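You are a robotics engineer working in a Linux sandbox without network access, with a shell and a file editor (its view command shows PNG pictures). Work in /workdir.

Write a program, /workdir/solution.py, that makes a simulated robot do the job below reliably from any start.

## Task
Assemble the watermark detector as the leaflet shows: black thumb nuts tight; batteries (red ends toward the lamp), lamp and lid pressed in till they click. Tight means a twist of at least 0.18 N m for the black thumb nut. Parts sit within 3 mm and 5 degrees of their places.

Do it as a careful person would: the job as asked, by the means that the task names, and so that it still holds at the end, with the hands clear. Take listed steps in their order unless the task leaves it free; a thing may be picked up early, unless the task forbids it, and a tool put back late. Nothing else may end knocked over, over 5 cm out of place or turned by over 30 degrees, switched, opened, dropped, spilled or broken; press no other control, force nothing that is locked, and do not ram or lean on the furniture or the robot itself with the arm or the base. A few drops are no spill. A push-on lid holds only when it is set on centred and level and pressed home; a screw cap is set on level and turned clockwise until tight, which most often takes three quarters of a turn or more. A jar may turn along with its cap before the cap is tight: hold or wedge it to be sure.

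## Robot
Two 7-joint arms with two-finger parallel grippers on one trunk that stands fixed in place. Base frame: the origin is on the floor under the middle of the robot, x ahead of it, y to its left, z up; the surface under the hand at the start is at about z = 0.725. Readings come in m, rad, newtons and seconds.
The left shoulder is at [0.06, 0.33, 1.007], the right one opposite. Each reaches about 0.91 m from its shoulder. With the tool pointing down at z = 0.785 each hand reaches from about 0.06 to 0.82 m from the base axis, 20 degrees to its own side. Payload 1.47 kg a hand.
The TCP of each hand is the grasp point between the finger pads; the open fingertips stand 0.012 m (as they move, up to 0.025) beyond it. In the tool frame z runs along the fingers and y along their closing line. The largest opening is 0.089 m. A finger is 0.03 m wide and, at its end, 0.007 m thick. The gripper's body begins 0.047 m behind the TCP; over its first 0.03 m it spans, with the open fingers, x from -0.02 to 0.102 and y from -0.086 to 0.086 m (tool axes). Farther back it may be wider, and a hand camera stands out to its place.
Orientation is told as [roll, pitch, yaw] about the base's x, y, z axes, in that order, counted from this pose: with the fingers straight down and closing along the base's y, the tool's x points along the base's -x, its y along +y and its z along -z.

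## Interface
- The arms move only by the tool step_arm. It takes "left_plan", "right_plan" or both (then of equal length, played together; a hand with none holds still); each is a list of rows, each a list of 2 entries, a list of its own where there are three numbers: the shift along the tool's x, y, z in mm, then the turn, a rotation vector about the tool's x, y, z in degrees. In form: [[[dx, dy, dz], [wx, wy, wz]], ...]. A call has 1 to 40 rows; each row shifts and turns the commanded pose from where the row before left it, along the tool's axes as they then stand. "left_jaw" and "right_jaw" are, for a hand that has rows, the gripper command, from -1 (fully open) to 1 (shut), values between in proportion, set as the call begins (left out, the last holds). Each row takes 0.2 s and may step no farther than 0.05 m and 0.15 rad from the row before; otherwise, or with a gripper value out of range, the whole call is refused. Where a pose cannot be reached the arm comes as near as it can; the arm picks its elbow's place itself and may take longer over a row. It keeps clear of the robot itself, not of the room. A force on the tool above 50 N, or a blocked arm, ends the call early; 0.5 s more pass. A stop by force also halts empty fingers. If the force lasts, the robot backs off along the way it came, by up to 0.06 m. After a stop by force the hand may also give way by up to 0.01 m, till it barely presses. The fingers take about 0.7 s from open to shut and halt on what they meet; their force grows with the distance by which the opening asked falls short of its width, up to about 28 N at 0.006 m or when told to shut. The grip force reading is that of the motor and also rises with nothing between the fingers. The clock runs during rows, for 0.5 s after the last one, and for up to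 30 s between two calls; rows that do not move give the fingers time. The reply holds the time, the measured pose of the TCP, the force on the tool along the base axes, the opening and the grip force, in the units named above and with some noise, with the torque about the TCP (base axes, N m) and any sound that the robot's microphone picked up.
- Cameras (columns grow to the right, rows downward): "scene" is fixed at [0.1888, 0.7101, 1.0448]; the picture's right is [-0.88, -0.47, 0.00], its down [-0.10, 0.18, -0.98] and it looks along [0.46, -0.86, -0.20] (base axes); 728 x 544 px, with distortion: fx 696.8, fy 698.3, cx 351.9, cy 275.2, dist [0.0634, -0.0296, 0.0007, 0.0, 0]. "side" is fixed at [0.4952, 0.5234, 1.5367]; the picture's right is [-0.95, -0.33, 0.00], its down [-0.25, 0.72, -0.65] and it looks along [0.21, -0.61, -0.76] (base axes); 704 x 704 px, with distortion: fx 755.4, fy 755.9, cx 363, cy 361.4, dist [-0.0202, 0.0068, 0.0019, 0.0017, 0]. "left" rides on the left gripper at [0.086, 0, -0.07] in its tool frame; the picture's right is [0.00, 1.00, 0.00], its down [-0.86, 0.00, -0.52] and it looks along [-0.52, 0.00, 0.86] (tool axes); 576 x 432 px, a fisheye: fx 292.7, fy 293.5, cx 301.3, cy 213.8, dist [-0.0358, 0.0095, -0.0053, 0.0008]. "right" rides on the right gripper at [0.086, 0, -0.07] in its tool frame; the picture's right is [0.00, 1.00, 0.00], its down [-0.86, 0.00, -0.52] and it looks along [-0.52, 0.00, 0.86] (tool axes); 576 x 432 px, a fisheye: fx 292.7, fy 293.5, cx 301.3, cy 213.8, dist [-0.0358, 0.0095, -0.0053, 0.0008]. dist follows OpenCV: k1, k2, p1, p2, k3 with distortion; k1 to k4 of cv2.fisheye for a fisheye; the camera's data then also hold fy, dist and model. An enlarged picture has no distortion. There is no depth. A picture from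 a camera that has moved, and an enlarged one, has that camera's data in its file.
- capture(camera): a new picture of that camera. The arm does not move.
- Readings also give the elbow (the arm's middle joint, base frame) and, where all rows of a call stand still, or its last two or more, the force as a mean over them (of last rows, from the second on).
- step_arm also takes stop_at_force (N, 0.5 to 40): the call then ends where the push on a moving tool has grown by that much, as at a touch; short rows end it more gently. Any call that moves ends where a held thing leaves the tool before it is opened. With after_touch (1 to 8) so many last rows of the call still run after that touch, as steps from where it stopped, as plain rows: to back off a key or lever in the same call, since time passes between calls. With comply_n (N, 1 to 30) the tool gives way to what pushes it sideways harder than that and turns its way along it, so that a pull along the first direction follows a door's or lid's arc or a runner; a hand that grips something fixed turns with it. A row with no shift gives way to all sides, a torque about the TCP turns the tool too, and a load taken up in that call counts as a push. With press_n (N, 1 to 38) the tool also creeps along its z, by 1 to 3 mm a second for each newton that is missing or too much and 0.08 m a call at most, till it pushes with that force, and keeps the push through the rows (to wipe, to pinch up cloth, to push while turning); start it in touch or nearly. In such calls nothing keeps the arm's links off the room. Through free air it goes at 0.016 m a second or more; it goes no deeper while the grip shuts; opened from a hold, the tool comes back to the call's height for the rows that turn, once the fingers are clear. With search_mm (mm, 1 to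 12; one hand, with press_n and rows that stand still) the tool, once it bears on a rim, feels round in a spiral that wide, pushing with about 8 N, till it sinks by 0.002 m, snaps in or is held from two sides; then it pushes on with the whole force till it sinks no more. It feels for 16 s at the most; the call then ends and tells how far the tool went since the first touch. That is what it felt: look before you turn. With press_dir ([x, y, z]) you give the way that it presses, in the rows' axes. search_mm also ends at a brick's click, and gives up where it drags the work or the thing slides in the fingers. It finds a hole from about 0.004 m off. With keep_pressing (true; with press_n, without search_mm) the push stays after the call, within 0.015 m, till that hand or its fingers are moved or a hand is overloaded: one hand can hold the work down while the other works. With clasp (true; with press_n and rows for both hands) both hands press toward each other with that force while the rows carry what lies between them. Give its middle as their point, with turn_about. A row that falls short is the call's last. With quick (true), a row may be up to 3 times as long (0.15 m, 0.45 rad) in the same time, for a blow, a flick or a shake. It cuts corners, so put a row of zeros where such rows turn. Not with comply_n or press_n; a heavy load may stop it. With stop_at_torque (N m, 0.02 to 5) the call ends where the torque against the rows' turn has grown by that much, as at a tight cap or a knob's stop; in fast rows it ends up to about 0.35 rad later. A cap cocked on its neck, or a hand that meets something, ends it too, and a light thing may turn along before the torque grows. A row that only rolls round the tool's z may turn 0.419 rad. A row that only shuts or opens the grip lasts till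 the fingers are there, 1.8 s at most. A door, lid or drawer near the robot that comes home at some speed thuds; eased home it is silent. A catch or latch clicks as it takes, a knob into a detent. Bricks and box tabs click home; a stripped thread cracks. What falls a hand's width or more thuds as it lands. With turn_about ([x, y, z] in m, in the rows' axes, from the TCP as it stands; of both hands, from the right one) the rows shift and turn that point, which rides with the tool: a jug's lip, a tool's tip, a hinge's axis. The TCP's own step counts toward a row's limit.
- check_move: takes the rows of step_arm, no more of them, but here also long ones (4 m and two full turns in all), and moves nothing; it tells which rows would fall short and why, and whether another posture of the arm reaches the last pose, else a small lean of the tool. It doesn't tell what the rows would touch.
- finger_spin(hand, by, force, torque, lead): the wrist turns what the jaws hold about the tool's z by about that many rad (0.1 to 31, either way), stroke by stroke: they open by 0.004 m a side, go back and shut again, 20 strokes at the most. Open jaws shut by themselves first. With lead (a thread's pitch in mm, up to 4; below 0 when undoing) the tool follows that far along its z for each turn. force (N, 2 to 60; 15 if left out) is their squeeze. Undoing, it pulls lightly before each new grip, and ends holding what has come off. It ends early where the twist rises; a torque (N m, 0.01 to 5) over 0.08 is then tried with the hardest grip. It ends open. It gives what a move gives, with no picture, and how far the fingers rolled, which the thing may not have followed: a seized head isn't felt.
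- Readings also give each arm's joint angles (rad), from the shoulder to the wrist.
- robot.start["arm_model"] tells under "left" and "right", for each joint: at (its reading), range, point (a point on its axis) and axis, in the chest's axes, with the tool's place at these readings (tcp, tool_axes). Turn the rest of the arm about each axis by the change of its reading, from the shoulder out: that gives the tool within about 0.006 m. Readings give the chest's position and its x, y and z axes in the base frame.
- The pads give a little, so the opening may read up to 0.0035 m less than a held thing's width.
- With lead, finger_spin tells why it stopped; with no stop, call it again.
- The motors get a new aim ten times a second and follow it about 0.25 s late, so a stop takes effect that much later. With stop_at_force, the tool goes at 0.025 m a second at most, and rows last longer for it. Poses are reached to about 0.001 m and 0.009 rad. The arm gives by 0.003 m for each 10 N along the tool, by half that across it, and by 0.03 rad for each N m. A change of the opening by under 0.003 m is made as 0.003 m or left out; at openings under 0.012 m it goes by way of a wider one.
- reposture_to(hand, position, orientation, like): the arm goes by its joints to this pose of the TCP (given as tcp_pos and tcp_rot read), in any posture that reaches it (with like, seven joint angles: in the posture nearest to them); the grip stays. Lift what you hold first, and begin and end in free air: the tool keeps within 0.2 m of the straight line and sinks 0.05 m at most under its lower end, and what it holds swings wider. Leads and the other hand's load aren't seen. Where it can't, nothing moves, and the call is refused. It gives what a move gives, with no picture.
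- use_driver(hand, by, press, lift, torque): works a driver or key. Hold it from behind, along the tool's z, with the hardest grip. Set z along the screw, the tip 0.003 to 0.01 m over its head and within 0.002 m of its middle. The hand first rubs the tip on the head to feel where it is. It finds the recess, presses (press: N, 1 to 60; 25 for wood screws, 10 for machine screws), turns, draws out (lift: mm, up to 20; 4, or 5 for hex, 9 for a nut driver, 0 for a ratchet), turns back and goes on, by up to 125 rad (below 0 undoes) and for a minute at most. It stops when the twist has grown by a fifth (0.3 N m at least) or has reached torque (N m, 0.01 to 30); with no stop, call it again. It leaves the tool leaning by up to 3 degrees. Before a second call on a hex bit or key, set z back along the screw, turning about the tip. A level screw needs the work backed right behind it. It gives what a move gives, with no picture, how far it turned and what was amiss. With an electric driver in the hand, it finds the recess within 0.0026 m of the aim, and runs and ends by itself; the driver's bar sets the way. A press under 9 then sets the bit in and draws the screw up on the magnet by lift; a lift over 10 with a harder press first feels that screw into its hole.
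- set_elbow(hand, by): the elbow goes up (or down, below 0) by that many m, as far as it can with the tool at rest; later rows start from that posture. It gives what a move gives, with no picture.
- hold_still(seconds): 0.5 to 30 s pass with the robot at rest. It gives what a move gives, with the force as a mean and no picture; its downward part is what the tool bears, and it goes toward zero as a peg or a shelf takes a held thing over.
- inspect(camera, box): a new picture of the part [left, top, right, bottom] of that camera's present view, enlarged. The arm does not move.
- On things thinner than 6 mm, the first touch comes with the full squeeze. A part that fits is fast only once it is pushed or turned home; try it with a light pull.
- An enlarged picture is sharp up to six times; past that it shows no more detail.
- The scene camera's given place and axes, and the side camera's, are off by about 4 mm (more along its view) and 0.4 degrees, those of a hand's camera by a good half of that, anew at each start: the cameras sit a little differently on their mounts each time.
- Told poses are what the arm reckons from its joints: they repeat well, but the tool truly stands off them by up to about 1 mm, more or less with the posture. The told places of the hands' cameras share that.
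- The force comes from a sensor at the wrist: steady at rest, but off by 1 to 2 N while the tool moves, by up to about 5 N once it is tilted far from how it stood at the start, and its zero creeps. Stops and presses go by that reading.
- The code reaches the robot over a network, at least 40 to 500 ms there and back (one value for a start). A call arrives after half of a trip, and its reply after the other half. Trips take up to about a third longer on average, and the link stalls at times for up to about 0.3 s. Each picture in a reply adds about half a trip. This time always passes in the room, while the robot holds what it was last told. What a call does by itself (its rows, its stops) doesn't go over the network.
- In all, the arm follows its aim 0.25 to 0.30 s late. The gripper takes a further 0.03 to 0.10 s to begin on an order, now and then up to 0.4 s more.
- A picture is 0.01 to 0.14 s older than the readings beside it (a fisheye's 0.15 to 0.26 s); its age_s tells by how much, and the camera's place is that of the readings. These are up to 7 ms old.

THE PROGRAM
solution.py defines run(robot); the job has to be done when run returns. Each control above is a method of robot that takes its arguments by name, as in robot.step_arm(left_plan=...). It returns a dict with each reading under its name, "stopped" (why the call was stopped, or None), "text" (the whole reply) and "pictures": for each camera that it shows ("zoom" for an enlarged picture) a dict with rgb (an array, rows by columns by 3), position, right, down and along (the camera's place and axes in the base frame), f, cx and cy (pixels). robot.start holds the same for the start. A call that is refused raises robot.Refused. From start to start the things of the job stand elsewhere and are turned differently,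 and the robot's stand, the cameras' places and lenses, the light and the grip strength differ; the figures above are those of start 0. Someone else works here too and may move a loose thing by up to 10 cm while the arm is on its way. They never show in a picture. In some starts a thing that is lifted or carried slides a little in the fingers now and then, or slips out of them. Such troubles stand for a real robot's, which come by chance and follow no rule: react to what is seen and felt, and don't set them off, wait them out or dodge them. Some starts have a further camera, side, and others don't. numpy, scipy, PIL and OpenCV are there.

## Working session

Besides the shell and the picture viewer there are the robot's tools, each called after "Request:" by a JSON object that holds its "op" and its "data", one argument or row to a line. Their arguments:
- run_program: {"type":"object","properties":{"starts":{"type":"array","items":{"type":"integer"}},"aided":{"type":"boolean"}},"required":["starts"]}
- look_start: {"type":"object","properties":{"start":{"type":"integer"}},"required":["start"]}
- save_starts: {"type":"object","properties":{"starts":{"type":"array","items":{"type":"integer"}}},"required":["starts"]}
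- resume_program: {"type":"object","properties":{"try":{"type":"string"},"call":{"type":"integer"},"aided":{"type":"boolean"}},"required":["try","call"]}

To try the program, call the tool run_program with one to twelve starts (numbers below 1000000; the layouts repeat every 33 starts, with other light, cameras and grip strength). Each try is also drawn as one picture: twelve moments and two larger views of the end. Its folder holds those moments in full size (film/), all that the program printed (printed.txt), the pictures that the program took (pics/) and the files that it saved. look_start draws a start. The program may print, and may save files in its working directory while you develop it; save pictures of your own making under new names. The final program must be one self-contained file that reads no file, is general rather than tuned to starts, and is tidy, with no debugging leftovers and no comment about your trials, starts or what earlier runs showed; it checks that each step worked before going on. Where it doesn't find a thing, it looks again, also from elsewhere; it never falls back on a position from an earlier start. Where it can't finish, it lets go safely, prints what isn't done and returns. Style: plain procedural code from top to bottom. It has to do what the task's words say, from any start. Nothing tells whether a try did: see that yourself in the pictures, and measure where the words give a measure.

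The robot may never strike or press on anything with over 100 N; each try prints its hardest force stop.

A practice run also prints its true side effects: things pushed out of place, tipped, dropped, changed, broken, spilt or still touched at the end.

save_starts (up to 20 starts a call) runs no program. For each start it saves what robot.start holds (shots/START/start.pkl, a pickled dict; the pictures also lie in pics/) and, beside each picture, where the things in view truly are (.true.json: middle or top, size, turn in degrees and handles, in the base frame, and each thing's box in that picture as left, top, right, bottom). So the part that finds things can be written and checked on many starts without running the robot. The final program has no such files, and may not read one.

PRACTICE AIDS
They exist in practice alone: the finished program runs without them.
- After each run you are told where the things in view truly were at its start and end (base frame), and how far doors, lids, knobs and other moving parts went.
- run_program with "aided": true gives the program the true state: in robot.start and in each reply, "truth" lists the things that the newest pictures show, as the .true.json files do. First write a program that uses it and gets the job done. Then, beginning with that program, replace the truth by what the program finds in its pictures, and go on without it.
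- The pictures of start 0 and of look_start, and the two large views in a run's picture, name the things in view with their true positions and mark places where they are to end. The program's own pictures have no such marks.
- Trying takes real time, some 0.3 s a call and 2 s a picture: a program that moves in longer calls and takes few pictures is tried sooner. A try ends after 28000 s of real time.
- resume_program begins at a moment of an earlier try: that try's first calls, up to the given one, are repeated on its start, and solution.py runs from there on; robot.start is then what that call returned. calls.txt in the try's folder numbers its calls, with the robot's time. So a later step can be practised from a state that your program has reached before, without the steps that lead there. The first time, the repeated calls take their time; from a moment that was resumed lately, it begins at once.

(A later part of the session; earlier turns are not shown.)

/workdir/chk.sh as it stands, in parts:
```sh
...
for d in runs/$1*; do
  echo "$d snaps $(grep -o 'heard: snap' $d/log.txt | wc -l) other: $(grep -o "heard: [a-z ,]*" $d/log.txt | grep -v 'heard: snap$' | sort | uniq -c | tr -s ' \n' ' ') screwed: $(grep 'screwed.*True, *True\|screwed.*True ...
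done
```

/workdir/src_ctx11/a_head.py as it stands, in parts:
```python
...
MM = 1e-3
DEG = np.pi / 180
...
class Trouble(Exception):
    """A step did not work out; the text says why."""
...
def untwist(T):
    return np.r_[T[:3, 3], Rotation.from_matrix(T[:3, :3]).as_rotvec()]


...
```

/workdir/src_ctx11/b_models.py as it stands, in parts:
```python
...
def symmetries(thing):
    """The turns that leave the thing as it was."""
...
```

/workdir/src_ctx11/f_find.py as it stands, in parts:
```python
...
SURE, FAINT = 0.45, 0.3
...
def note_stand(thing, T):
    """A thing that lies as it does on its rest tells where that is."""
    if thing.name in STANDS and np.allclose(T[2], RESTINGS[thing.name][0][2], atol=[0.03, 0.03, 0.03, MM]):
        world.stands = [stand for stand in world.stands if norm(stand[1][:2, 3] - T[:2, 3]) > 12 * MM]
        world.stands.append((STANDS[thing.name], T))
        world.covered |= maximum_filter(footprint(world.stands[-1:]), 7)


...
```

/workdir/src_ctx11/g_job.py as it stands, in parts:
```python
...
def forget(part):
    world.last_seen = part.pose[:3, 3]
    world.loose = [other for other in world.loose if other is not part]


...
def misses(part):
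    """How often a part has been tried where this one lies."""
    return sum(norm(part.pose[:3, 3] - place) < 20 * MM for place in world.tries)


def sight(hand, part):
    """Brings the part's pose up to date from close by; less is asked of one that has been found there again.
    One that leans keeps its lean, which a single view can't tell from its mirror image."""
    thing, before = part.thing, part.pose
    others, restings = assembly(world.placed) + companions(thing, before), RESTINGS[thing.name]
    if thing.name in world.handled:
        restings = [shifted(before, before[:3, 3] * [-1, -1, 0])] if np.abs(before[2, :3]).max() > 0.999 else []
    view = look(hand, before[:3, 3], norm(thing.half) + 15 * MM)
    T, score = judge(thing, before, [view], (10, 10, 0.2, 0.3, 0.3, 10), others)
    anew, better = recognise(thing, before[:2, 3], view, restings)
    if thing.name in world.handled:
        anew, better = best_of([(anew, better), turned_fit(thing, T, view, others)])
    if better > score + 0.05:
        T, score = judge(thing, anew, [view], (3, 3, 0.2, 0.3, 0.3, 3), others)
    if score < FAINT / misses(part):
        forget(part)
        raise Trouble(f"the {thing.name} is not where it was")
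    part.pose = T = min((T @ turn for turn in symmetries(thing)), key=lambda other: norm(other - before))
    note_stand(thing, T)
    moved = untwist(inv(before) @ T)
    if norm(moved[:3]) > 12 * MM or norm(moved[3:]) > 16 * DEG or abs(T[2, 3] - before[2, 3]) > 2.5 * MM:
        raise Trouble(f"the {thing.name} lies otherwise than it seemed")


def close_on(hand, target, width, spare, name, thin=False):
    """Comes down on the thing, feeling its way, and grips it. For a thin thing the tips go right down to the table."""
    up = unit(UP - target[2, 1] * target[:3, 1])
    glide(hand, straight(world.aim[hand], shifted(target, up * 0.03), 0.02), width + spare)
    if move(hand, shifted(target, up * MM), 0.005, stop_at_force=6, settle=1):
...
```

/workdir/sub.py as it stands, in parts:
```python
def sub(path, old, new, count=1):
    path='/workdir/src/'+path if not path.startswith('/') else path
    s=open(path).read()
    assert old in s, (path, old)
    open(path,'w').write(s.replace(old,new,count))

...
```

View /tmp/m.png

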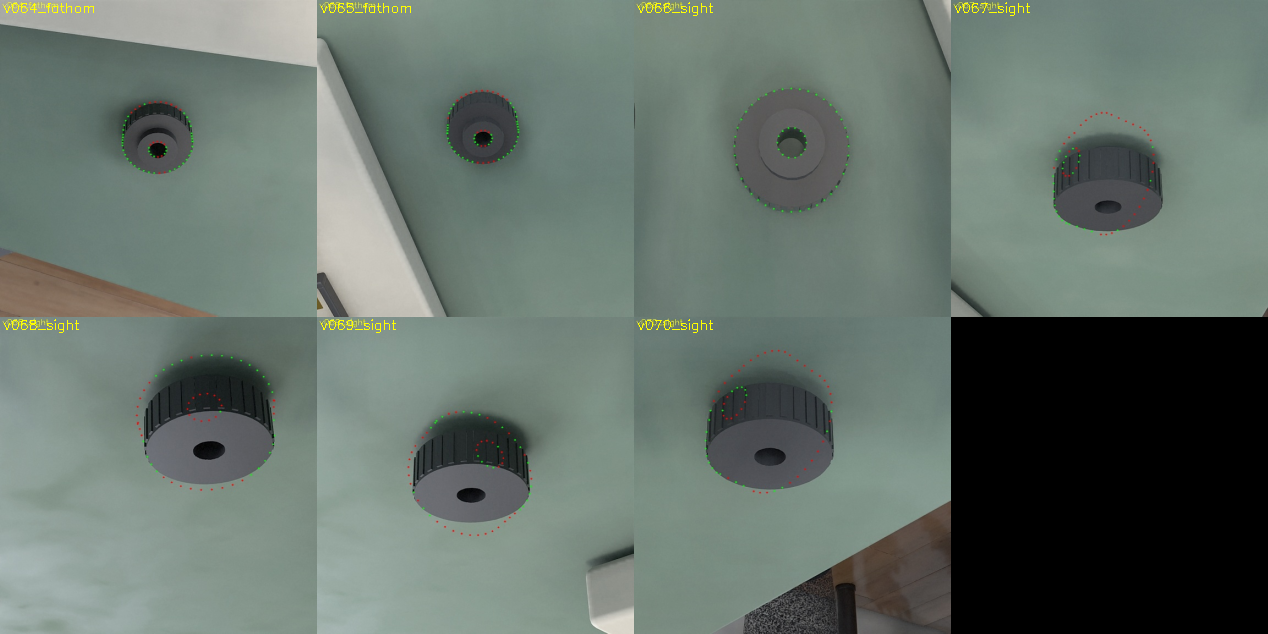

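```bash
cd /workdir && PYTHONPATH=. python3 - <<'E'
from sub import sub
sub('g_job.py', '''    if score < FAINT / misses(part):
        forget(part)
        raise Trouble(f"the {thing.name} is not where it was")
    part.pose = T = min((T @ turn for turn in symmetries(thing)), key=lambda other: norm(other - before))
    note_stand(thing, T)
    moved = untwist(inv(before) @ T)
    if norm(moved[:3]) > 12 * MM or norm(moved[3:]) > 16 * DEG or abs(T[2, 3] - before[2, 3]) > 2.5 * MM:
        raise Trouble(f"the {thing.name} lies otherwise than it seemed")
''', '''    T = min((T @ turn for turn in symmetries(thing)), key=lambda other: norm(other - before))
    moved = untwist(inv(before) @ T)
    changed = norm(moved[:3]) > 12 * MM or norm(moved[3:]) > 16 * DEG or abs(T[2, 3] - before[2, 3]) > 2.5 * MM
    if score < (SURE + 0.1 if changed else FAINT / misses(part)):
        forget(part)
        raise Trouble(f"the {thing.name} is not where it was")
    part.pose = T
    note_stand(thing, T)
    if changed:
        raise Trouble(f"the {thing.name} lies otherwise than it seemed")
''')
E
grep -h -B1 "lies otherwise" runs/03[4-9]*/log.txt runs/04[0-3]*/log.txt | grep sight | sed 's/  */ /g' | cut -c1-130 | head -24
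f() { sed 's/array//g; s/np.float64//g; s/  */ /g' runs/$1/log.txt | grep -v "calibrated\|wide\|CHECKPOINT\|STEP" | grep -B$4 -A$3 -m1 "$2" | cut -c1-180; }; echo; f 045_start6 "did not close" 4 2; echo; f 045_start9 SHOVE 3 4;  echo; f 045_start5 "does not go" 4 4
```

```text
[864 #457] sight FAILED v086_sight battery [0.33 0.83 0.75 0.83] at [708.98 230.02 736. ] -97 base None
[918 #486] sight FAILED v092_sight battery [0.21 0.86 0.81 0.86] at [657.1 235.67 736.01] -96 base None
[1031 #653] sight FAILED v108_sight battery [0.78 0.91 0.84 0.93] at [878.85 192.59 735.96] -58 base None
[892 #442] sight FAILED v069_sight battery [0.19 0.86 0.79 0.86] at [693.83 276.28 736.01] -94 base None
[720 #377] sight FAILED v057_sight green filter slide [0.12 0.79 0.43 0.4 0.2 0.42 0.42 0.47] at [727.07 248.57 755.9 ] 102 base N
[850 #460] sight FAILED v071_sight battery [0.27 0.74 0.7 0.76] at [540.6 292.87 736.03] -63 base None
[1060 #617] sight FAILED v096_sight battery [0.7 0.82 0.83 0.82] at [752.31 281.25 735.51] -100 base None
[807 #475] sight FAILED v068_sight battery [0.22 0.82 0.76 0.83] at [686.02 251.28 736.02] -59 base None
[869 #506] sight FAILED v074_sight battery [0.22 0.84 0.75 0.84] at [641.43 224.29 736. ] -59 base None
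[950 #522] sight FAILED v073_sight grey battery lid [0.61 0.62 0.85 0.66 0.84] at [383.95 160.12 733.53] -97 base None
[966 #528] sight FAILED v074_sight grey battery lid [0.73 0.82 0.87 0.79 0.85] at [384.18 159.07 735.18] 83 base None
[398 #217] sight FAILED v047_sight black thumb nut [0.1 0.98 0.97] at [ 677.92 -183.21 731.63] -0 base None
[1047 #458] sight FAILED v086_sight green filter slide [0.56 0.5 0.5 0.35 0.5 0.35 0.79 0.78 0.83 0.84 0.85] at [758.47 72.11 755.
[1125 #485] sight FAILED v091_sight green filter slide [0.31 0.43 0.43 0.34 0.43 0.3 0.54 0.77 0.71 0.8 0.84] at [758.83 71.73 756
[927 #435] sight FAILED v011_sight green filter slide [0.75 0.89 0.85 0.86 0.84 0.88] at [627.12 -38.6 770.59] 145 base None
[940 #440] sight FAILED v012_sight green filter slide [0.45 0.65 0.59 0.41 0.44 0.65] at [628.99 -38.17 770.54] -36 base None
[114 #77] sight FAILED v049_sight clear acrylic block [0.22 0.99 0.99] at [ 606.3 -444.81 734.09] 115 base None

[487 #190] way ('right', (4.03), 'w', 26, 'grip', ([ -2.19, -0.59, 24.39, -175.05, -23.05, -23.05]), 'part', ([765.31, -70.98, 731.5 ]), 'goal', (([585., -25.]), 80))
[500 #192] sight v047_sight black thumb nut [0.93 0.93 0.93 0.49] at [765.11 -70.86 731.43] -3 base None
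[510 #197] PRINT Trouble: the fingers did not close on the black thumb nut
[518 #200] way ('right', (4.04), 'w', 26, 'grip', ([ -1.97, -1.14, 24.39, -168.78, -45.22, -22.22]), 'part', ([765.13, -70.85, 731.49]), 'goal', (([585., -25.]), 80))
[525 #202] sight FAILED v048_sight black thumb nut [0. 0. 0. 0.] at [765.13 -70.85 731.49] -3 base None
[525 #202] PRINT Trouble: the black thumb nut is not where it was
[545 #211] fathom ['v050_fathom', 'v051_fathom'] black thumb nut [ 807.63 -133.35] score 0.9653 (([ 808.64, -136.56, 731.5 ]), 'up', ([ 0., -0., 1.]), 'heading', 2)

[525 #253] PRINT Trouble: the black thumb nut can't be gripped as it seems to lie
[546 #262] fathom ['v073_fathom', 'v074_fathom'] black thumb nut [ 505. -173.67] score 0.9839 (([ 504.64, -175. , 731.5 ]), 'up', ([-0., 0., 1.]), 'heading', 0)
[546 #262] FOUND black thumb nut [ 504.64 -175. 731.5 ] 0
[546 #262] way ('right', (0.0), 'w', 26, 'grip', ([ 0. , 0. , 21.35, 178.47, 23.5 , 0. ]), 'part', ([ 504.64, -175. , 731.5 ]), 'goal', None)
[546 #262] SHOVE black thumb nut [ 504.64 -175. 731.5 ] ('right', (1.96), ([ 495.77, -142.25, 750.26]), ([ 10.97, -40.54, 0. ]))
[563 #264] play right 18 {'stop_at_force': 4} tcp [ 496. -142. 749.3] F [0.5, 0.2, 0.6] T [-0.02, 0.06, -0.01] gap 0.0 gf 22.4 j7 0.10 ['stopped in row 19 (right hand): the force o
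[563 #264] lowered True (0.053, 4, 0.003) tcp [ 496. -142. 749.3] F [0.5, 0.2, 0.6] T [-0.02, 0.06, -0.01] gap 0.0 gf 22.4 j7 0.10 
[607 #282] fathom ['v076_fathom', 'v077_fathom'] black thumb nut [ 575.12 -397.77] score 0.9435 (([ 575.89, -400.32, 731.5 ]), 'up', ([0., 0., 1.]), 'heading', -61)

[311 #203] lowered True (0.013000000000000001,) tcp [485.2 -55.8 791.9] F [-0.7, -0.5, 0.1] T [0.04, -0.03, -0.01] gap 0.04 gf 27.9 j7 0.74 [-0.55 -0.67 5.15 -0.06 -0. 0.04]
[313 #206] measure v044_measure clear acrylic block [0.85 0.88 0.93 0.74 0.74] at [485.2 -54.93 776.03] 99 base 0.96 held [-1.17 -0.04 1.07 0.14 -1.04 0.11] base [474.72 5.52 725. 
[322 #213] play right 7 {'stop_at_force': 5} tcp [485.6 -56.9 791.9] F [-0.8, -0.1, 0.6] T [0.05, -0.02, -0.02] gap 0.04 gf 28.2 j7 0.74 ['stopped in row 5 (right hand): the force 
[322 #213] lowered True (0.013000000000000001,) tcp [485.6 -56.9 791.9] F [-0.8, -0.1, 0.6] T [0.05, -0.02, -0.02] gap 0.04 gf 28.2 j7 0.74 [ 0.83 -0.39 4.93 0.05 -0.04 -0.01]
[323 #214] PRINT Trouble: the clear acrylic block does not go into its seat
[327 #216] PUT ASIDE tcp [486.6 -56.9 875.4] F [-0.4, -0.2, -0.4] T [0.03, -0.04, -0.01] gap 0.04 gf 27.6 j7 0.61
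[336 #218] play right 12 {'stop_at_force': 4} tcp [ 363.9 -124.9 756.1] F [-0.4, -0.3, 1.0] T [0.09, -0.05, -0.01] gap 0.04 gf 27.9 j7 2.41 ['stopped in row 11 (right hand): the fo
[336 #218] lowered True (0.035, 4, 0.003) tcp [ 363.9 -124.9 756.1] F [-0.4, -0.3, 1.0] T [0.09, -0.05, -0.01] gap 0.04 gf 27.9 j7 2.41 [ 47.27 -130.06 -30.87 -0.2 0.18 -99.04]
[339 #220] way ('right', (0.24), 'w', 40, 'grip', ([ 0. , 0. , -20.89, 0. , -0. , 90.01]), 'part', ([ 363.92, -123.66, 735. ]), 'goal', None)
```

```bash
cd /workdir; ls; cat build.sh; wc -l src/*.py
```

```text
__pycache__
body.py
build.sh
chk.sh
dev.py
drop.py
dv.py
exp.py
exp2.py
exp3.py
exp4.py
expA.py
expB.py
fitbase.py
fitparts.py
fitparts2.py
lg.sh
lib0.py
mont.py
off.py
ortho.py
pics
res.sh
runs
shots
solution.py
src
src_ctx10
src_ctx11
src_ctx2
src_ctx5
src_ctx7
src_ctx8
src_ctx9
st1.py
st2.py
st3.py
start0
sub.py
t1.py
t10.py
t11.py
t12.py
t13.py
t14.py
t15.py
t16.py
t17.py
t18.py
t19.py
t2.py
t20.py
t21.py
t22.py
t23.py
t24.py
t25.py
t26.py
t27.py
t28.py
t29.py
t3.py
t4.py
t5.py
t6.py
t7.py
t8.py
t9.py
tab.py
vis.py
#!/bin/bash
# ./build.sh final => clean file ; ./build.sh ['python line'] => debug build
cd /workdir
if [ "$1" = final ]; then cat src/[a-h]_*.py > solution.py; else cat src/[a-h]_*.py src/x_debug.py > solution.py; echo "$1" >> solution.py; fi
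python3 -m py_compile solution.py
    86 src/a_head.py
   212 src/b_models.py
   299 src/c_vision.py
   248 src/d_motion.py
   428 src/e_plan.py
   259 src/f_find.py
   462 src/g_job.py
   222 src/x_debug.py
  2216 total
```

```bash
cd /workdir; cat src/g_job.py
```

```text
# ---------------------------------------------------------------- handling

NUDGES = [(0, 0)] * 2 + [(r * np.cos(k * 1.05), r * np.sin(k * 1.05)) for r in (0.8, 1.6) for k in (0, 3, 1, 4, 2, 5)]
ROLL, PITCH, NUT_GAP, OVER_NUT = 2.5, 1 * MM, 36 * MM, 21.8 * MM
ATTEMPTS = 14
TIGHT = 0.235  # N m: the twist asked for, with a margin


def forget(part):
    world.last_seen = part.pose[:3, 3]
    world.loose = [other for other in world.loose if other is not part]


def turned_fit(thing, T, view, others):
    """The fit of the thing near T; it is taken to lie another way round only if that fits clearly better."""
    fits = [judge(thing, T @ turn, [view], (3, 3, 1, 1, 1, 3), others) for turn in look_alikes(thing)]
    return best_of(fits) if best_of(fits)[1] > fits[0][1] + 0.08 else fits[0]


def misses(part):
    """How often a part has been tried where this one lies."""
    return sum(norm(part.pose[:3, 3] - place) < 20 * MM for place in world.tries)


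def sight(hand, part):
    """Brings the part's pose up to date from close by; less is asked of one that has been found there again.
    One that leans keeps its lean, which a single view can't tell from its mirror image."""
    thing, before = part.thing, part.pose
    others, restings = assembly(world.placed) + companions(thing, before), RESTINGS[thing.name]
    if thing.name in world.handled:
        restings = [shifted(before, before[:3, 3] * [-1, -1, 0])] if np.abs(before[2, :3]).max() > 0.999 else []
    view = look(hand, before[:3, 3], norm(thing.half) + 15 * MM)
    T, score = judge(thing, before, [view], (10, 10, 0.2, 0.3, 0.3, 10), others)
    anew, better = recognise(thing, before[:2, 3], view, restings)
    if thing.name in world.handled:
        anew, better = best_of([(anew, better), turned_fit(thing, T, view, others)])
    if better > score + 0.05:
        T, score = judge(thing, anew, [view], (3, 3, 0.2, 0.3, 0.3, 3), others)
    T = min((T @ turn for turn in symmetries(thing)), key=lambda other: norm(other - before))
    moved = untwist(inv(before) @ T)
    changed = norm(moved[:3]) > 12 * MM or norm(moved[3:]) > 16 * DEG or abs(T[2, 3] - before[2, 3]) > 2.5 * MM
    if score < (SURE + 0.1 if changed else FAINT / misses(part)):
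        forget(part)
        raise Trouble(f"the {thing.name} is not where it was")
    part.pose = T
    note_stand(thing, T)
    if changed:
        raise Trouble(f"the {thing.name} lies otherwise than it seemed")


def close_on(hand, target, width, spare, name, thin=False):
    """Comes down on the thing, feeling its way, and grips it. For a thin thing the tips go right down to the table."""
    up = unit(UP - target[2, 1] * target[:3, 1])
    glide(hand, straight(world.aim[hand], shifted(target, up * 0.03), 0.02), width + spare)
    if move(hand, shifted(target, up * MM), 0.005, stop_at_force=6, settle=1):
        raise Trouble(f"the fingers met something on the way down to the {name}")
    home_in(hand, target, 0.7 * MM, 3)
    if norm(tool(hand)[:3, 3] - target[:3, 3]) > 6 * MM:
        raise Trouble(f"the {hand} hand does not reach the {name}")
    if thin:
        play(hand, [], width + 4 * MM, settle=2)
        lower(hand, 7 * MM, 2.5, 0.001)
    play(hand, [], 0.0, settle=1)
    if abs(opening(hand) - width) > 2.5 * MM:
        raise Trouble(f"the fingers did not close on the {name}")


def let_go(hand, gap):
    play(hand, [], gap, settle=2)
    world.held = None
    rise(hand, 0.04)


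def pick(way):
    """Grips the part and lifts it. One that the fingers keep missing is looked for anew."""
    hand, part = way.hand, way.part
    world.tries.append(part.pose[:3, 3])
    if misses(part) == 3:
        world.handled.add(part.thing.name)
        forget(part)
        raise Trouble(f"the {part.thing.name} can't be gripped as it seems to lie")
    use(hand)
    travel(hand, shifted(part.pose @ way.grip, UP * 0.05), min(way.width + 30 * MM, WIDE_OPEN))
    sight(hand, part)
    world.handled.add(part.thing.name)
    flat = flattened(part.thing, part.pose)
    thin = flat[2, 3] + half_height(part.thing, flat) < TABLE + 7.5 * MM
    world.failed.append(part.pose @ way.grip)
    close_on(hand, part.pose @ way.grip, way.width, SPARE, part.thing.name, thin)
    off = untwist(inv(tool(hand)) @ part.pose @ way.grip)
    way.held = way.gripped = twist(off * [1, 0, 1, 0, 1, 0]) @ inv(way.grip)
    world.held, world.tries, world.failed = way, [], []
    glide(hand, straight(world.aim[hand], shifted(world.aim[hand], UP * 0.02), 0.005))


def set_down(way, goal):
    hand = way.hand
    use(hand)
    travel(hand, shifted(goal @ inv(way.held), UP * 0.025))
    if not lower(hand, 0.035, 4, 0.003):
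        raise Trouble(f"the {way.part.thing.name} did not come to rest on the table")
    way.part.pose = on_table(way.part.thing, levelled(shifted(goal, (tool(hand) @ way.held - goal)[:3, 3])))
    let_go(hand, way.width + SPARE)


def put_aside(way):
    """Sets the held part down on a free spot of the table, as nearly upright as the hand can."""
    part = way.part
    goals = np.array([free_places(part, side) for side in sides(part.thing)])
    costs = np.array([10 * quarter_turns(part.thing, side) + np.arange(goals.shape[1]) * 0.002 for side in goals[:, 0]])
    goals, tools = goals.reshape(-1, 4, 4), goals.reshape(-1, 4, 4) @ inv(way.held)
    costs = costs.ravel() + lean_cost(tools) - 3 * np.minimum(tips_over_table(tools, way.width) / MM, 0)
    room = clearance(tools, way.width + SPARE, surroundings(part) + assembly(world.placed))
    costs += effort(tools)[HANDS.index(way.hand)] + crowding(room, 2 * MM)
    if not np.isfinite(costs).any():
        raise Trouble(f"there is no place to set the {part.thing.name} down")
    set_down(way, goals[costs.argmin()])


def slide_base(way):
    """Draws the base over the table to its new place."""
    hand, others = way.hand, assembly(world.placed)[1:]
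    use(hand)
    travel(hand, shifted(world.base @ way.grip, UP * 0.07), WIDE_OPEN)
    fit_base(look(hand, apply(world.base, UP * PLATE * MM), 0.11), others)
    start = world.base
    close_on(hand, start @ way.grip, way.width, 10 * MM, BASE.name)
    stopped = play(hand, [between(start, way.goal, share) @ way.grip for share in np.arange(1, 37) / 36], settle=2)
    T = tool(hand) @ inv(way.grip)
    world.base = pose((T[0, 3], T[1, 3], TABLE), heading(T))
    world.covered |= maximum_filter(footprint(assembly(0)), 11)
    let_go(hand, way.width + 10 * MM)
    rise(hand, 0.03, WIDE_OPEN)
    fit_base(look(hand, apply(world.base, UP * PLATE * MM), 0.11), assembly(world.placed)[1:])
    if stopped:
        raise Trouble("the base did not slide freely")


def shove(number, part):
    """Pushes a part that can't be gripped where it lies; afterwards it and the base are looked at anew."""
    way = shoving(number, part)
    if way is None:
        raise Trouble(f"no hand can get at the {part.thing.name}")
    hand = way.hand
    calibrate(hand)
    use(hand)
    travel(hand, shifted(way.start, UP * 0.05), 0.0)
    part.pose, world.calibrated, world.tries = shifted(part.pose, way.shift / 2), [], []
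    world.handled.add(part.thing.name)
    forget(part)
    if lower(hand, 0.053 if tips_over_table(way.start, 0.0) < 2 * MM else 0.05, 4, 0.003):
        move(hand, shifted(world.aim[hand], UP * 0.8 * MM))
    move(hand, shifted(world.aim[hand], way.shift), 0.004, stop_at_force=12, settle=1)
    move(hand, shifted(world.aim[hand], -unit(way.shift) * 4 * MM))
    rise(hand, 0.05)


def in_seat(number, T):
    """Whether the part at T lies in its seat, pressed home or not."""
    step, off = STEPS[number], off_seat(number, T)
    return (norm(off[:2]) < 2 * MM and abs(off[2]) < (step.rest + 2.5) * MM
            and norm(off[3:5]) < (5 + step.rest) * DEG and abs(off[5]) < 16 * DEG)


def count_in(part):
    world.loose = [other for other in world.loose if other is not part]
    world.handled.discard(part.thing.name)
    world.placed += 1


def count_out(number):
    world.placed, world.last_seen = number, (world.base @ seat_of(STEPS[number]))[:3, 3]
    world.handled.add(STEPS[number].thing.name)


def bring(number):
    """Gets the part for this step into its seat. Of two alike, one that has fallen onto the base goes first."""
    thing = STEPS[number].thing
    for _ in range(8):
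        find([BASE, thing])
        parts = [part for part in world.loose if part.thing is thing]
        parts = [part for part in parts if over_base(part.pose[:3, 3])] or parts
        for part in parts:
            if in_seat(number, part.pose) and misses(part) < 4:
                return count_in(part)
        way = choose(number, parts)
        if way and misses(way.part) < 5:
            calibrate(way.hand)
            pick(way)
            if way.goal is None:
                return insert(number, way)
            set_down(way, way.goal)
            continue
        slide = None if way or over_base(parts[0].pose[:3, 3]) else better_place(number)
        if slide:
            slide_base(slide)
        else:
            shove(number, way.part if way else parts[0])
    raise Trouble(f"the {thing.name} does not get to its place")


def measure(number, way):
    """Sees the held part and the base in one picture; the part may have slid in the fingers."""
    hand, thing, others = way.hand, way.part.thing, assembly(number)
    T, axes = tool(hand) @ way.held, tool(hand)[:3, :3]
    view = look(hand, (T[:3, 3] + (world.base @ way.seat)[:3, 3]) / 2, 0.065)
    fit_base(view, others[1:] + [(thing.solids, T)])
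    T, score = judge(thing, T, [view], (2, 1, 0.3, 0.5, 1, 0.5), others, axes)
    slides = [judge(thing, shifted(tool(hand) @ way.gripped, axes[:, 2] * dz * MM), [view], (1.5, 1, 4, 0.5, 6, 0.5),
                    others, axes) for dz in (-4, 0, 4, 8)]
    slid, better = max(slides, key=lambda found: found[1] * (1 - 0.02 * norm(found[0][:3, 3] - T[:3, 3]) / MM))
    if max(score, better) > 0.05:
        way.held = inv(tool(hand)) @ (slid if better > max(1.12 * score, score + 0.03) else T)


def insert(number, way):
    """Lowers the held part into its seat, and tries a little to the side where it catches on the rim."""
    hand, step = way.hand, STEPS[number]

    def above(height, nudge=(0, 0)):
        return shifted(world.base @ way.seat @ inv(way.held), np.r_[nudge, height] * MM)

    travel(hand, above(step.rim + 30))
    measure(number, way)
    glide(hand, straight(world.aim[hand], above(step.rim + 10), 0.01))
    measure(number, way)
    for nudge in NUDGES:
        move(hand, above(step.rim + 3), 0.004, settle=2, stop_at_force=10)
        if opening(hand) < way.width - 3 * MM:
            break
        measure(number, way)
        home_in(hand, above(step.rim + 2.5, nudge))
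        lower(hand, (step.rim - step.rest + 5) * MM)
        if tool(hand)[2, 3] < above(step.rest + 2 + (step.thing is BATTERY))[2, 3]:
            let_go(hand, letting_go(way.width))
            return count_in(way.part)
        glide(hand, straight(world.aim[hand], at_height(world.aim[hand], above(step.rim + 3)[2, 3]), 0.004))
    raise Trouble(f"the {step.thing.name} does not go into its seat")


def telling_viewpoints(hand, thing, T, others):
    """The poses from which the hand sees much of the thing's outline, the nearest first."""
    targets, lens = viewpoints(hand, T[:3, 3], 0.19), world.lens[hand]
    cameras = [SimpleNamespace(lens=lens, rgb=lens["rgb"], camera=at @ world.camera_in_tool[hand]) for at in targets]
    counts = np.array([outline(thing, T, camera, others).count for camera in cameras])
    return sorted((at for at, count in zip(targets, counts) if count >= 0.7 * counts.max()),
                  key=lambda at: abs(roll_of(hand, at) - last_joint(hand)))


def seat_height(number):
    """Looks at the part that was put in last, and gives how far above its seat it is. If it is not there, it counts as
    loose again, unless it is a nut that has been turned on its thread."""
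    step, thing, point = STEPS[number], STEPS[number].thing, (world.base @ seat_of(STEPS[number]))[:3, 3]
    hand = max(HANDS, key=lambda h: len(viewpoints(h, point, 0.19)) + 12 * (h == world.active))
    use(hand)
    targets = telling_viewpoints(hand, thing, world.base @ seat_of(step), assembly(number))
    for target in targets[::1 + len(targets) // 3]:
        travel(hand, target, WIDE_OPEN)
        view = look(hand, point, 0.075)
        fit_base(view, assembly(number + 1)[1:])
        seat = world.base @ seat_of(step)
        T, score = best_of(judge(thing, shifted(seat, UP * dz * MM), [view], (0.3, 0.3, 3, 2, 2, 1), assembly(number))
                           for dz in np.arange(0, step.rest + 3.1, 3))
        right_way_round = score > 0.8 * turned_fit(thing, T, view, assembly(number))[1]
        if in_seat(number, T) and right_way_round and credible(thing, T, score) > SURE:
            return T[2, 3] - point[2]
    T, score = examine(hand, thing, point[:2], number)
    if score > FAINT and in_seat(number, T):
        return T[2, 3] - point[2]
    if number not in world.fastened:
        count_out(number)
        if score > SURE:
            remember(thing, T)
    raise Trouble(f"the {thing.name} does not sit in its place")


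def press(number):
    """Presses the part home with the closed fingertips until it clicks."""
    step = STEPS[number]
    top = np.array(step.seat) * MM + UP * step.thing.half[2]
    grips = np.array([tips_at(top, yaw * DEG, tilt, 0.0, 0.5 * MM) for yaw in range(0, 360, 90) for tilt in TILTS[:5]])
    tools = world.base @ grips
    costs = effort(tools) + 3 * lean_cost(tools) + crowding(clearance(grips, 0.0, built(number)), 1.5 * MM)
    way = cheapest(costs + 0.05 * norm(tools - tool(world.active), axis=(1, 2)), SimpleNamespace(target=tools))
    if way is None:
        raise Trouble(f"no hand can press on the {step.thing.name}")
    calibrate(way.hand)
    use(way.hand)
    travel(way.hand, shifted(way.target, UP * 0.02), 0.0)
    for force in (20, 33):
        home_in(way.hand, shifted(way.target, UP * (step.rest + 3) * MM), 0.7 * MM, 3)
        lower(way.hand, (step.rest + 6 + 0.5 * force) * MM, force, 0.001)
        glide(way.hand, straight(world.aim[way.hand], shifted(way.target, UP * 0.012), 0.005))
        if any("snap" in line or "click" in line for line in world.heard):
            return
    if seat_height(number) > 0.7 * MM:
        count_out(number)
        world.tries += [world.last_seen] * 2
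        raise Trouble(f"the {step.thing.name} has not clicked home")


def turn(hand, by, row=0.41, **options):
    """Rolls the tool about its axis; going forward it sinks with the thread."""
    count = int(abs(by) / row) + 1
    whole = np.array([0, 0, max(by, 0) / (2 * np.pi) * PITCH, 0, 0, by])
    return play(hand, [world.aim[hand] @ twist(whole * (i + 1) / count) for i in range(count)], **options)


def twist_felt(hand):
    return world.reading[hand + "_torque"][2]


def see_posts(hand):
    fit_base(look(hand, apply(world.base, np.array([POCKET - 20, 0, PLATE]) * MM), 0.085), assembly(world.placed)[1:])


def stroke(hand, angle, gently):
    """Turns the gripped nut till the angle or the wrist's range is used up, the fingers begin to slide down it, or it
    is tight. The hand bears on it, so that the base stays put. Gives the angle turned and whether it is tight."""
    first, level, tight = last_joint(hand), tool(hand)[2, 3], False
    last = min(first + angle, ROLL)
    move(hand, shifted(world.aim[hand], -UP * (3 if gently else 1) * MM), settle=2)
    while not tight and last_joint(hand) < last - 0.2 and tool(hand)[2, 3] > level - 1.5 * MM:
        by, row = (min(last - last_joint(hand), 0.6), 0.101) if gently else (last - last_joint(hand), 0.41)
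        stopped = turn(hand, by, row, settle=2, stop_at_torque=float(np.clip(TIGHT - twist_felt(hand), 0.1, 0.3)))
        if stopped and "torque" not in world.reading["stopped"]:
            raise Trouble(f"the turning was stopped ({world.reading['stopped']})")
        tight = stopped or twist_felt(hand) > TIGHT - 0.02
        if not tight and twist_felt(hand) > 0.08:
            see_posts(hand)
    move(hand, at_height(world.aim[hand], tool(hand)[2, 3]))
    return last_joint(hand) - first, tight


def screw(number, height, turns, gently):
    """Turns the nut down its post, stroke by stroke. Gives the angle turned and whether it ended tight."""
    def over_nut(hand, angle):
        left = max(height - angle / (2 * np.pi) * PITCH, 0)
        return rolled(hand, (world.base @ seat_of(STEPS[number]))[:3, 3] + UP * (left + OVER_NUT), -UP, -ROLL)

    way = cheapest(np.diag(effort(np.array([over_nut(hand, 0) for hand in HANDS])))[:, None], SimpleNamespace())
    if way is None:
        raise Trouble("no hand can turn the nut")
    hand, turned = way.hand, 0.0
    calibrate(hand)
    use(hand)
    travel(hand, shifted(over_nut(hand, 0), UP * 0.04), 0.06)
    see_posts(hand)
    close_on(hand, over_nut(hand, 0), 2 * NUT.half[0], 10 * MM, NUT.name)
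    world.fastened.add(number)
    for _ in range(12):
        angle, tight = stroke(hand, turns * 2 * np.pi - turned, gently)
        turned += angle
        if tight or turned > turns * 2 * np.pi - 0.5:
            break
        play(hand, [], NUT_GAP, settle=1)
        turn(hand, -ROLL - last_joint(hand))
        move(hand, at_height(world.aim[hand], over_nut(hand, turned)[2, 3]), settle=1)
        play(hand, [], 0.0, settle=1)
    let_go(hand, NUT_GAP)
    return turned, tight


def run_down(number):
    """Runs the nut down its post till it is nearly on the frame."""
    for _ in range(3):
        height = seat_height(number)
        if height < 2.2 * MM:
            return
        screw(number, height, min(height / PITCH - 1, 5), False)
    raise Trouble("the nut does not run down its post")


def tighten(numbers):
    """Tightens the nuts by turns, so that the frame stays level, until neither gives any more."""
    for round_ in range(8):
        turned, tight = screw(numbers[round_ % 2], 1.5 * MM * (round_ < 2), 4, True)
        if not tight:
            raise Trouble("the nut does not get tight")
        if round_ >= 2 and turned < 0.45:
            return
    raise Trouble("the nuts keep giving way")


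def carry_out(number):
    step = STEPS[number]
    if world.placed <= number:
        bring(number)
    find([BASE])
    if step.thing is NUT:
        run_down(number)
        if STEPS[number - 1].thing is NUT:
            tighten((number, number - 1))
    else:
        seat_height(number)
        if step.clicks:
            press(number)
    world.tries, world.heard = [], []


def recover():
    """Frees the hand after trouble: a part that it still holds is set down, one that it has lost is looked for."""
    way, hand = world.held, world.held.hand if world.held else world.active
    world.aim = {side: tool(side) for side in HANDS}
    play(hand, [], settle=4)
    if way and opening(hand) < 2 * MM:
        way.part.pose, world.held = tool(hand), None
        forget(way.part)
    if world.held is None:
        play(hand, [], opening(hand) + 8 * MM, settle=2)
    rise(hand, max(TRAVEL - tool(hand)[2, 3], 0))
    if world.held:
        find([BASE])
        put_aside(way)


def persist(work, *arguments):
    """Tries the work again after each trouble, up to a limit; tells whether it got done."""
    for attempt in range(ATTEMPTS):
        try:
            if attempt:
                recover()
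            work(*arguments)
            return True
        except (Trouble, world.robot.Refused, ValueError) as trouble:
            print("Trouble:", trouble)
    return False


def prepare():
    """Finds the base and the parts, and draws the base to where the hands can work on it."""
    for place in OVERVIEW:
        look_for(*place, 0.38)
    find([BASE])
    try:
        find(missing())
    except Trouble as trouble:
        print("So far", trouble)
    for _ in range(2):
        way = better_place(0)
        if way:
            calibrate(way.hand)
            slide_base(way)


def clear_hands():
    for hand in HANDS:
        park(hand)


def run(robot):
    begin(robot)
    done = 0
    if persist(prepare):
        while done < len(STEPS) and persist(carry_out, done):
            done += 1
    if done < len(STEPS):
        print("Not done:", ", ".join(step.thing.name for step in STEPS[done:]))
        persist(recover)
    else:
        print("The detector is assembled.")
    persist(clear_hands)
```

```bash
cd /workdir; cat lg.sh; ls runs | tail -15; grep -n -i "shov" runs/045_start9/printed.txt | head
```

```text
#!/bin/bash
# lg.sh RUN [from-pattern] [n]
sed 's/np.float64//g; s/array//g; s/  */ /g' runs/$1/log.txt | cut -c1-${W:-230} | awk -v p="${2:-.}" '$0~p{f=1} f' | head -${3:-60}
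043_start219
043_start220
044_start214
045_start0
045_start1
045_start10
045_start11
045_start2
045_start3
045_start4
045_start5
045_start6
045_start7
045_start8
045_start9
```

```bash
cd /workdir; cat src/f_find.py
```

```text
# ---------------------------------------------------------------- finding

OVERVIEW = [("left", 0.46, 0.2), ("left", 0.66, 0.16), ("right", 0.66, -0.22), ("right", 0.46, -0.26)]
CLOSER_LOOKS = [("right", 0.45, -0.42), ("right", 0.7, -0.42), ("right", 0.7, -0.18), ("right", 0.45, -0.12),
                ("left", 0.45, 0.08), ("left", 0.7, 0.06), ("left", 0.72, 0.3), ("left", 0.45, 0.3)]
SURE, FAINT = 0.45, 0.3


def begin(robot):
    world.robot, world.reading, world.heard = robot, robot.start, []
    world.aim = {hand: tool(hand) for hand in HANDS}
    world.lens = {hand: robot.start["pictures"][hand] for hand in HANDS}
    world.camera_in_tool = {hand: inv(tool(hand)) @ camera_of(world.lens[hand]) for hand in HANDS}
    world.mount = {hand: np.eye(4) for hand in HANDS}
    world.base, world.held, world.active, world.placed, world.calibrated = None, None, HANDS[0], 0, []
    world.seatings, world.stands, world.loose, world.tint, world.last_seen = {}, [], [], {}, None
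    world.fastened, world.handled, world.dismissed, world.tries, world.failed = set(), set(), [], [], []
    world.bare, world.paper, world.covered = np.zeros((3, *np.round((MAP_HIGH - MAP_LOW) / MAP_STEP).astype(int)), bool)
    for hand in HANDS:
        view = make_view(world.lens[hand], tool(hand), opening(hand), np.eye(4))
        world.tint[hand] = view.table
        note_table(view)


def note_table(view):
    """Adds the view to the map of the bare table; the leaflets stand where that ends at white paper."""
    tint, shown = top_view(view, plane(TABLE, MAP_LOW, MAP_HIGH - MAP_STEP / 2, MAP_STEP))
    world.bare |= binary_opening(shown & (likeness(tint, COLOUR_INDEX["table"]) > 0.3))
    world.paper |= shown & (likeness(tint, COLOUR_INDEX["white"]) > 0.3)
    patches = label(binary_opening(world.bare | binary_erosion(world.covered, iterations=2), iterations=2))[0]
    table = patches == np.bincount(patches.ravel(), patches.ravel() > 0).argmax()
    ends = grey_closing(np.where(table.any(0), len(table) - table[::-1].argmax(0), 0), 7)
    papery = np.array([world.paper[end:end + 14, j].sum() > 2 and end > 0 for j, end in enumerate(ends)])
    papery = binary_opening(grey_closing(papery, 15), np.ones(15))
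    world.leaflets = minimum_filter1d(np.where(papery, MAP_LOW[0] + (ends - 1) * MAP_STEP, 9.0), 7)


def missing():
    """The things still needed whose place is not known."""
    things = [BASE] * (world.base is None) + [step.thing for step in STEPS[world.placed:]]
    for part in world.loose:
        things.pop(next(k for k, thing in enumerate(things) if thing is part.thing))
    return things


def is_among(thing, things):
    return any(thing is other for other in things)


def companions(thing, T):
    """What goes with the thing at T and hides some of it."""
    if thing is BASE:
        return [(solids, T @ seat) for solids, seat in built(world.placed)[1:]]
    return [(STANDS[thing.name], T)] if thing is FILTER and T[2, 2] > 0.99 and T[2, 3] < TABLE + 36 * MM else []


def laid(T, resting):
    """The resting pose at the place and heading of T."""
    return pose((T[0, 3], T[1, 3], 0), heading(T @ inv(resting))) @ resting


def on_stand(thing, T, view):
    """Whether the thing's wooden rest shows under it."""
    T, stand = laid(T, RESTINGS[thing.name][0]), SimpleNamespace(solids=STANDS[thing.name], half=1.3 * thing.half)
    return colour_match(stand, T, view, [(thing.solids, T)]) > 0.15


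def recognise(thing, xy, view, restings):
    """The best fit of the thing, resting in one of these ways, near xy: its pose and score."""
    leeway, best, found = (10, 10, 1.5, 0.3, 0.3, 10), -np.inf, (None, 0.0)
    for resting in restings:
        for guess, _ in scan(thing, resting, xy, view, 12 * MM + 0.3 * thing.half.max()):
            others = companions(thing, guess)
            T, score = judge(thing, guess, [view], leeway, others)
            if 0.2 < score < 0.6:
                nearby = [shifted(guess, np.array([x, y, 0]) * MM) for x, y in product((-2, 2), repeat=2)]
                T, score = best_of([(T, score)] + [judge(thing, other, [view], leeway, others) for other in nearby])
            merit = score - 0.35 * (len(restings) > 1 and on_stand(thing, T, view) != (resting is restings[0]))
            if merit > best:
                best, found = merit, (laid(T, resting), score)
    return found


def fathom(thing, views, xy, known, seat):
    """The best fit of a thing near xy that may lie any way up: on the table, on something else or in its seat."""
    def resting_fit(guess, resting):
        T, score = judge(thing, guess, views, (10, 10, 0.5, 0.3, 0.3, 10), known)
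        return laid(T, resting), score, 1.15

    def free_fit(guess):
        T, score = judge(thing, guess, views, (5, 5, 5, 10, 10, 10), known)
        level = on_table(thing, levelled(T))
        lies_flat = norm(T[2, :3] - level[2, :3]) < 4 * DEG and abs(T[2, 3] - level[2, 3]) < 2 * MM
        if lies_flat:
            return resting_fit(level, shifted(level, level[:3, 3] * [-1, -1, 0]))
        points = apply(T, thing.edges[:, :3])
        propped_up, grounded = buried(points, known, -4 * MM).any(), points[:, 2].min() < TABLE + 2 * MM
        return T, score * (1 if propped_up else 0.7 if grounded else 0.5), 1

    def merit(found):
        T, score, bonus = found
        shown = sum(outline(thing, T, view, known).count for view in views)
        points = apply(T, thing.edges[:, :3])
        sunk = buried(points, known) | (points[:, 2] < TABLE - 1.2 * MM)
        return score * bonus * shown ** 0.3 * np.exp(-5 * sunk.mean())

    middle = meeting_point(thing, views, xy, known)
    fits = [resting_fit(guess, resting) for resting in RESTINGS[thing.name] + distinct(thing, sides(thing))[1:]
            for guess, _ in scan(thing, resting, (xy + middle[:2]) / 2, views[0], 20 * MM)]
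    ups = sorted(product(range(-2, 3), repeat=3), key=lambda up: (abs(up[1]), -np.abs(up).max() / (norm(up) + 0.1)))
    attitudes = [twist(np.r_[0, 0, middle[2], Rotation.align_vectors([UP], [up])[0].as_rotvec()])
                 for up in ups if np.abs(up).max() == 2]
    guesses = [guess for T in distinct(thing, attitudes) for guess in scan(thing, T, middle[:2], views[0], 12 * MM)]
    fits += [free_fit(fit(thing, guess, views, [], (8, 8, 8, 15, 15, 15), (6, 4, 3))[0])
             for guess, _ in sorted(guesses, key=lambda guess: -guess[1])[:20]]
    fits += [free_fit(seat)] if norm(seat[:2, 3] - xy) < 30 * MM else []
    fits += [free_fit(T @ turn) for T, _, _ in sorted(fits, key=merit)[-2:] for turn in look_alikes(thing)]
    return max(fits, key=merit, default=(None, 0.0))[:2]


def credible(thing, T, score):
    """The base shows through the clear block, and its edges partly bear out a block that is not there."""
    return score - 0.3 * (thing is BLOCK and over_base(T[:3, 3]))


def next_seat(thing, count):
    return next(world.base @ seat_of(step) for step in STEPS[count:] if step.thing is thing)


def examine(hand, thing, xy, count):
    """Looks from two sides at a thing that has been out of control, with so many parts in the base; gives its pose and
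    score."""
    point = np.r_[xy, TABLE + 25 * MM]
    targets, views = viewpoints(hand, point, 0.21), []
    if not len(targets):
        return None, 0.0
    calibrate(hand)
    rolls = roll_of(hand, targets)
    first = np.abs(rolls - last_joint(hand)).argmin()
    for target in targets[[first, np.abs(np.abs(rolls - rolls[first]) - 2).argmin()]]:
        travel(hand, target, WIDE_OPEN)
        views.append(look(hand, point, norm(thing.half) + 35 * MM))
    T, score = fathom(thing, views, xy, surroundings() + assembly(count), next_seat(thing, count))
    return T, score and credible(thing, T, score)


def note_stand(thing, T):
    """A thing that lies as it does on its rest tells where that is."""
    if thing.name in STANDS and np.allclose(T[2], RESTINGS[thing.name][0][2], atol=[0.03, 0.03, 0.03, MM]):
        world.stands = [stand for stand in world.stands if norm(stand[1][:2, 3] - T[:2, 3]) > 12 * MM]
        world.stands.append((STANDS[thing.name], T))
        world.covered |= maximum_filter(footprint(world.stands[-1:]), 7)


def remember(thing, T):
    if thing is BASE:
        world.base = T
    else:
        world.loose.append(SimpleNamespace(thing=thing, pose=T))
    world.covered |= maximum_filter(footprint([(thing.solids, T)]), 11 if thing is BASE else 7)
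    note_stand(thing, T)


def occupied(xy, within, kind=None):
    """Whether a known part, of this kind or of any, is so near."""
    parts = [(part.thing, part.pose) for part in world.loose]
    parts += [(step.thing, world.base @ seat_of(step)) for step in STEPS[:world.placed] if world.base is not None]
    return any(norm(xy - T[:2, 3]) < within for thing, T in parts if kind is None or thing is kind)


def look_for(hand, x, y, height, tilt=31 * DEG):
    """Looks down on this part of the table for whatever is missing; each likely patch gets a closer look."""
    use(hand)
    target = viewpoint(hand, np.array([x, y, TABLE]), height, 0.0, tilt)
    while (strain(hand, target) > 1 or leaflet_room(target) < 0.02) and target[0, 3] > 0.35:
        target = shifted(target, (-0.02, 0, 0))
    travel(hand, target, None if world.held and world.held.hand == hand else WIDE_OPEN)
    view = look(hand)
    low, high = np.maximum(np.array([x, y]) - height, MAP_LOW), np.minimum(np.array([x, y]) + height, MAP_HIGH)
    things = {thing.name: thing for thing in missing()}
    for thing in [things[name] for name in things if name not in world.handled]:
        for xy in blobs(thing, view, low, high, [])[:4]:
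            if is_among(thing, missing()) and not occupied(xy, 15 * MM):
                close = look(hand, np.r_[xy, TABLE + 15 * MM], norm(thing.half) + 25 * MM)
                T, score = recognise(thing, xy, close, RESTINGS[thing.name])
                if score > SURE and not occupied(T[:2, 3], 13 * MM):
                    remember(thing, T)
    note_table(view)
    for thing in [things[name] for name in things if name in world.handled and world.base is not None]:
        spots = blobs(thing, view, low, high, surroundings() + assembly(world.placed))[:2]
        for xy in [*spots, next_seat(thing, world.placed)[:2, 3]]:
            if is_among(thing, missing()) and sum(norm(xy - other) < 30 * MM for other in world.dismissed) < 2:
                T, score = examine(hand, thing, xy, world.placed)
                if score > SURE and not occupied(T[:2, 3], 10 * MM, thing):
                    remember(thing, T)
                world.dismissed.append(xy)


def find(things):
    """Looks where something was last seen, then all over the table, until these things are found."""
    places = [place + (0.38,) for place in OVERVIEW] + [place + (0.28, 10 * DEG) for place in CLOSER_LOOKS]
    if world.last_seen is not None:
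        x, y = world.last_seen[:2]
        places.sort(key=lambda place: (place[3] < 0.3, np.hypot(place[1] - x, place[2] - y)))
        hand = "left" if y > 0 else "right"
        places = [(hand, x + 0.02, y, 0.28), (hand, x, y, 0.28, 0.0)] + places
    world.dismissed = []
    for place in places:
        if any(is_among(thing, missing()) for thing in things):
            look_for(*place)
    lacking = [thing.name for thing in things if is_among(thing, missing())]
    if lacking:
        world.handled |= set(lacking) - {BASE.name}
        raise Trouble("found no " + " and no ".join(lacking))


def fit_base(view, others):
    """Brings the base's pose up to date from a view of it."""
    guess = pose((world.base[0, 3], world.base[1, 3], TABLE), heading(world.base))
    T, share = fit(BASE, guess, [view], others, (3, 3, 0.4, 0.03, 0.03, 2))
    if share < 0.6:
        wider = fit(BASE, guess, [view], others, (10, 10, 0.4, 0.03, 0.03, 6), (9, 6, 3, 1.6, 0.9, 0.6))
        T, share = best_of([(T, share), wider])
    if share < 0.35:
        world.last_seen, world.base = world.base[:3, 3], None
        raise Trouble("the base is not where it was")
    world.base = T


def calibrate(hand):
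    """Finds how the camera truly sits on the hand, from views of the base from several sides."""
    middle = apply(world.base, UP * PLATE * MM)
    targets = viewpoints(hand, middle, 0.24)
    if len(targets) < 8 or hand in world.calibrated:
        return
    use(hand)
    sights = []
    for target in targets[np.linspace(0, len(targets) - 1, 4).astype(int)][::1 if last_joint(hand) < 0 else -1]:
        travel(hand, target, WIDE_OPEN)
        view = look(hand, middle, 0.11)
        guesses = [world.base] + [T for T, _ in scan(BASE, RESTINGS[BASE.name][0], middle[:2], view, 25 * MM)]
        T, share = best_of(fit(BASE, guess, [view], companions(BASE, guess), (10, 10, 10, 3, 3, 3),
                               (6, 3, 1.6, 0.9, 0.6, 0.6)) for guess in guesses)
        if share > 0.5:
            sights.append((view.told, inv(view.camera) @ T))
    if len(sights) < 4:
        world.last_seen, world.base = middle, None
        raise Trouble("the base is not where it was")

    def errors(x):
        base, scale = pose((x[6], x[7], TABLE), x[8]), np.repeat([0.4 * MM, 0.003], 3)
        rows = [untwist(inv(base) @ told @ twist(x[:6]) @ seen) / scale for told, seen in sights]
        return np.concatenate(rows + [x[:6] / np.repeat([4 * MM, 0.005], 3)])

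    x = least_squares(errors, np.r_[np.zeros(6), world.base[:2, 3], heading(world.base)], loss="soft_l1", x_scale=MM).x
    world.mount[hand], world.base = twist(x[:6]), pose((x[6], x[7], TABLE), x[8])
    world.calibrated.append(hand)
```

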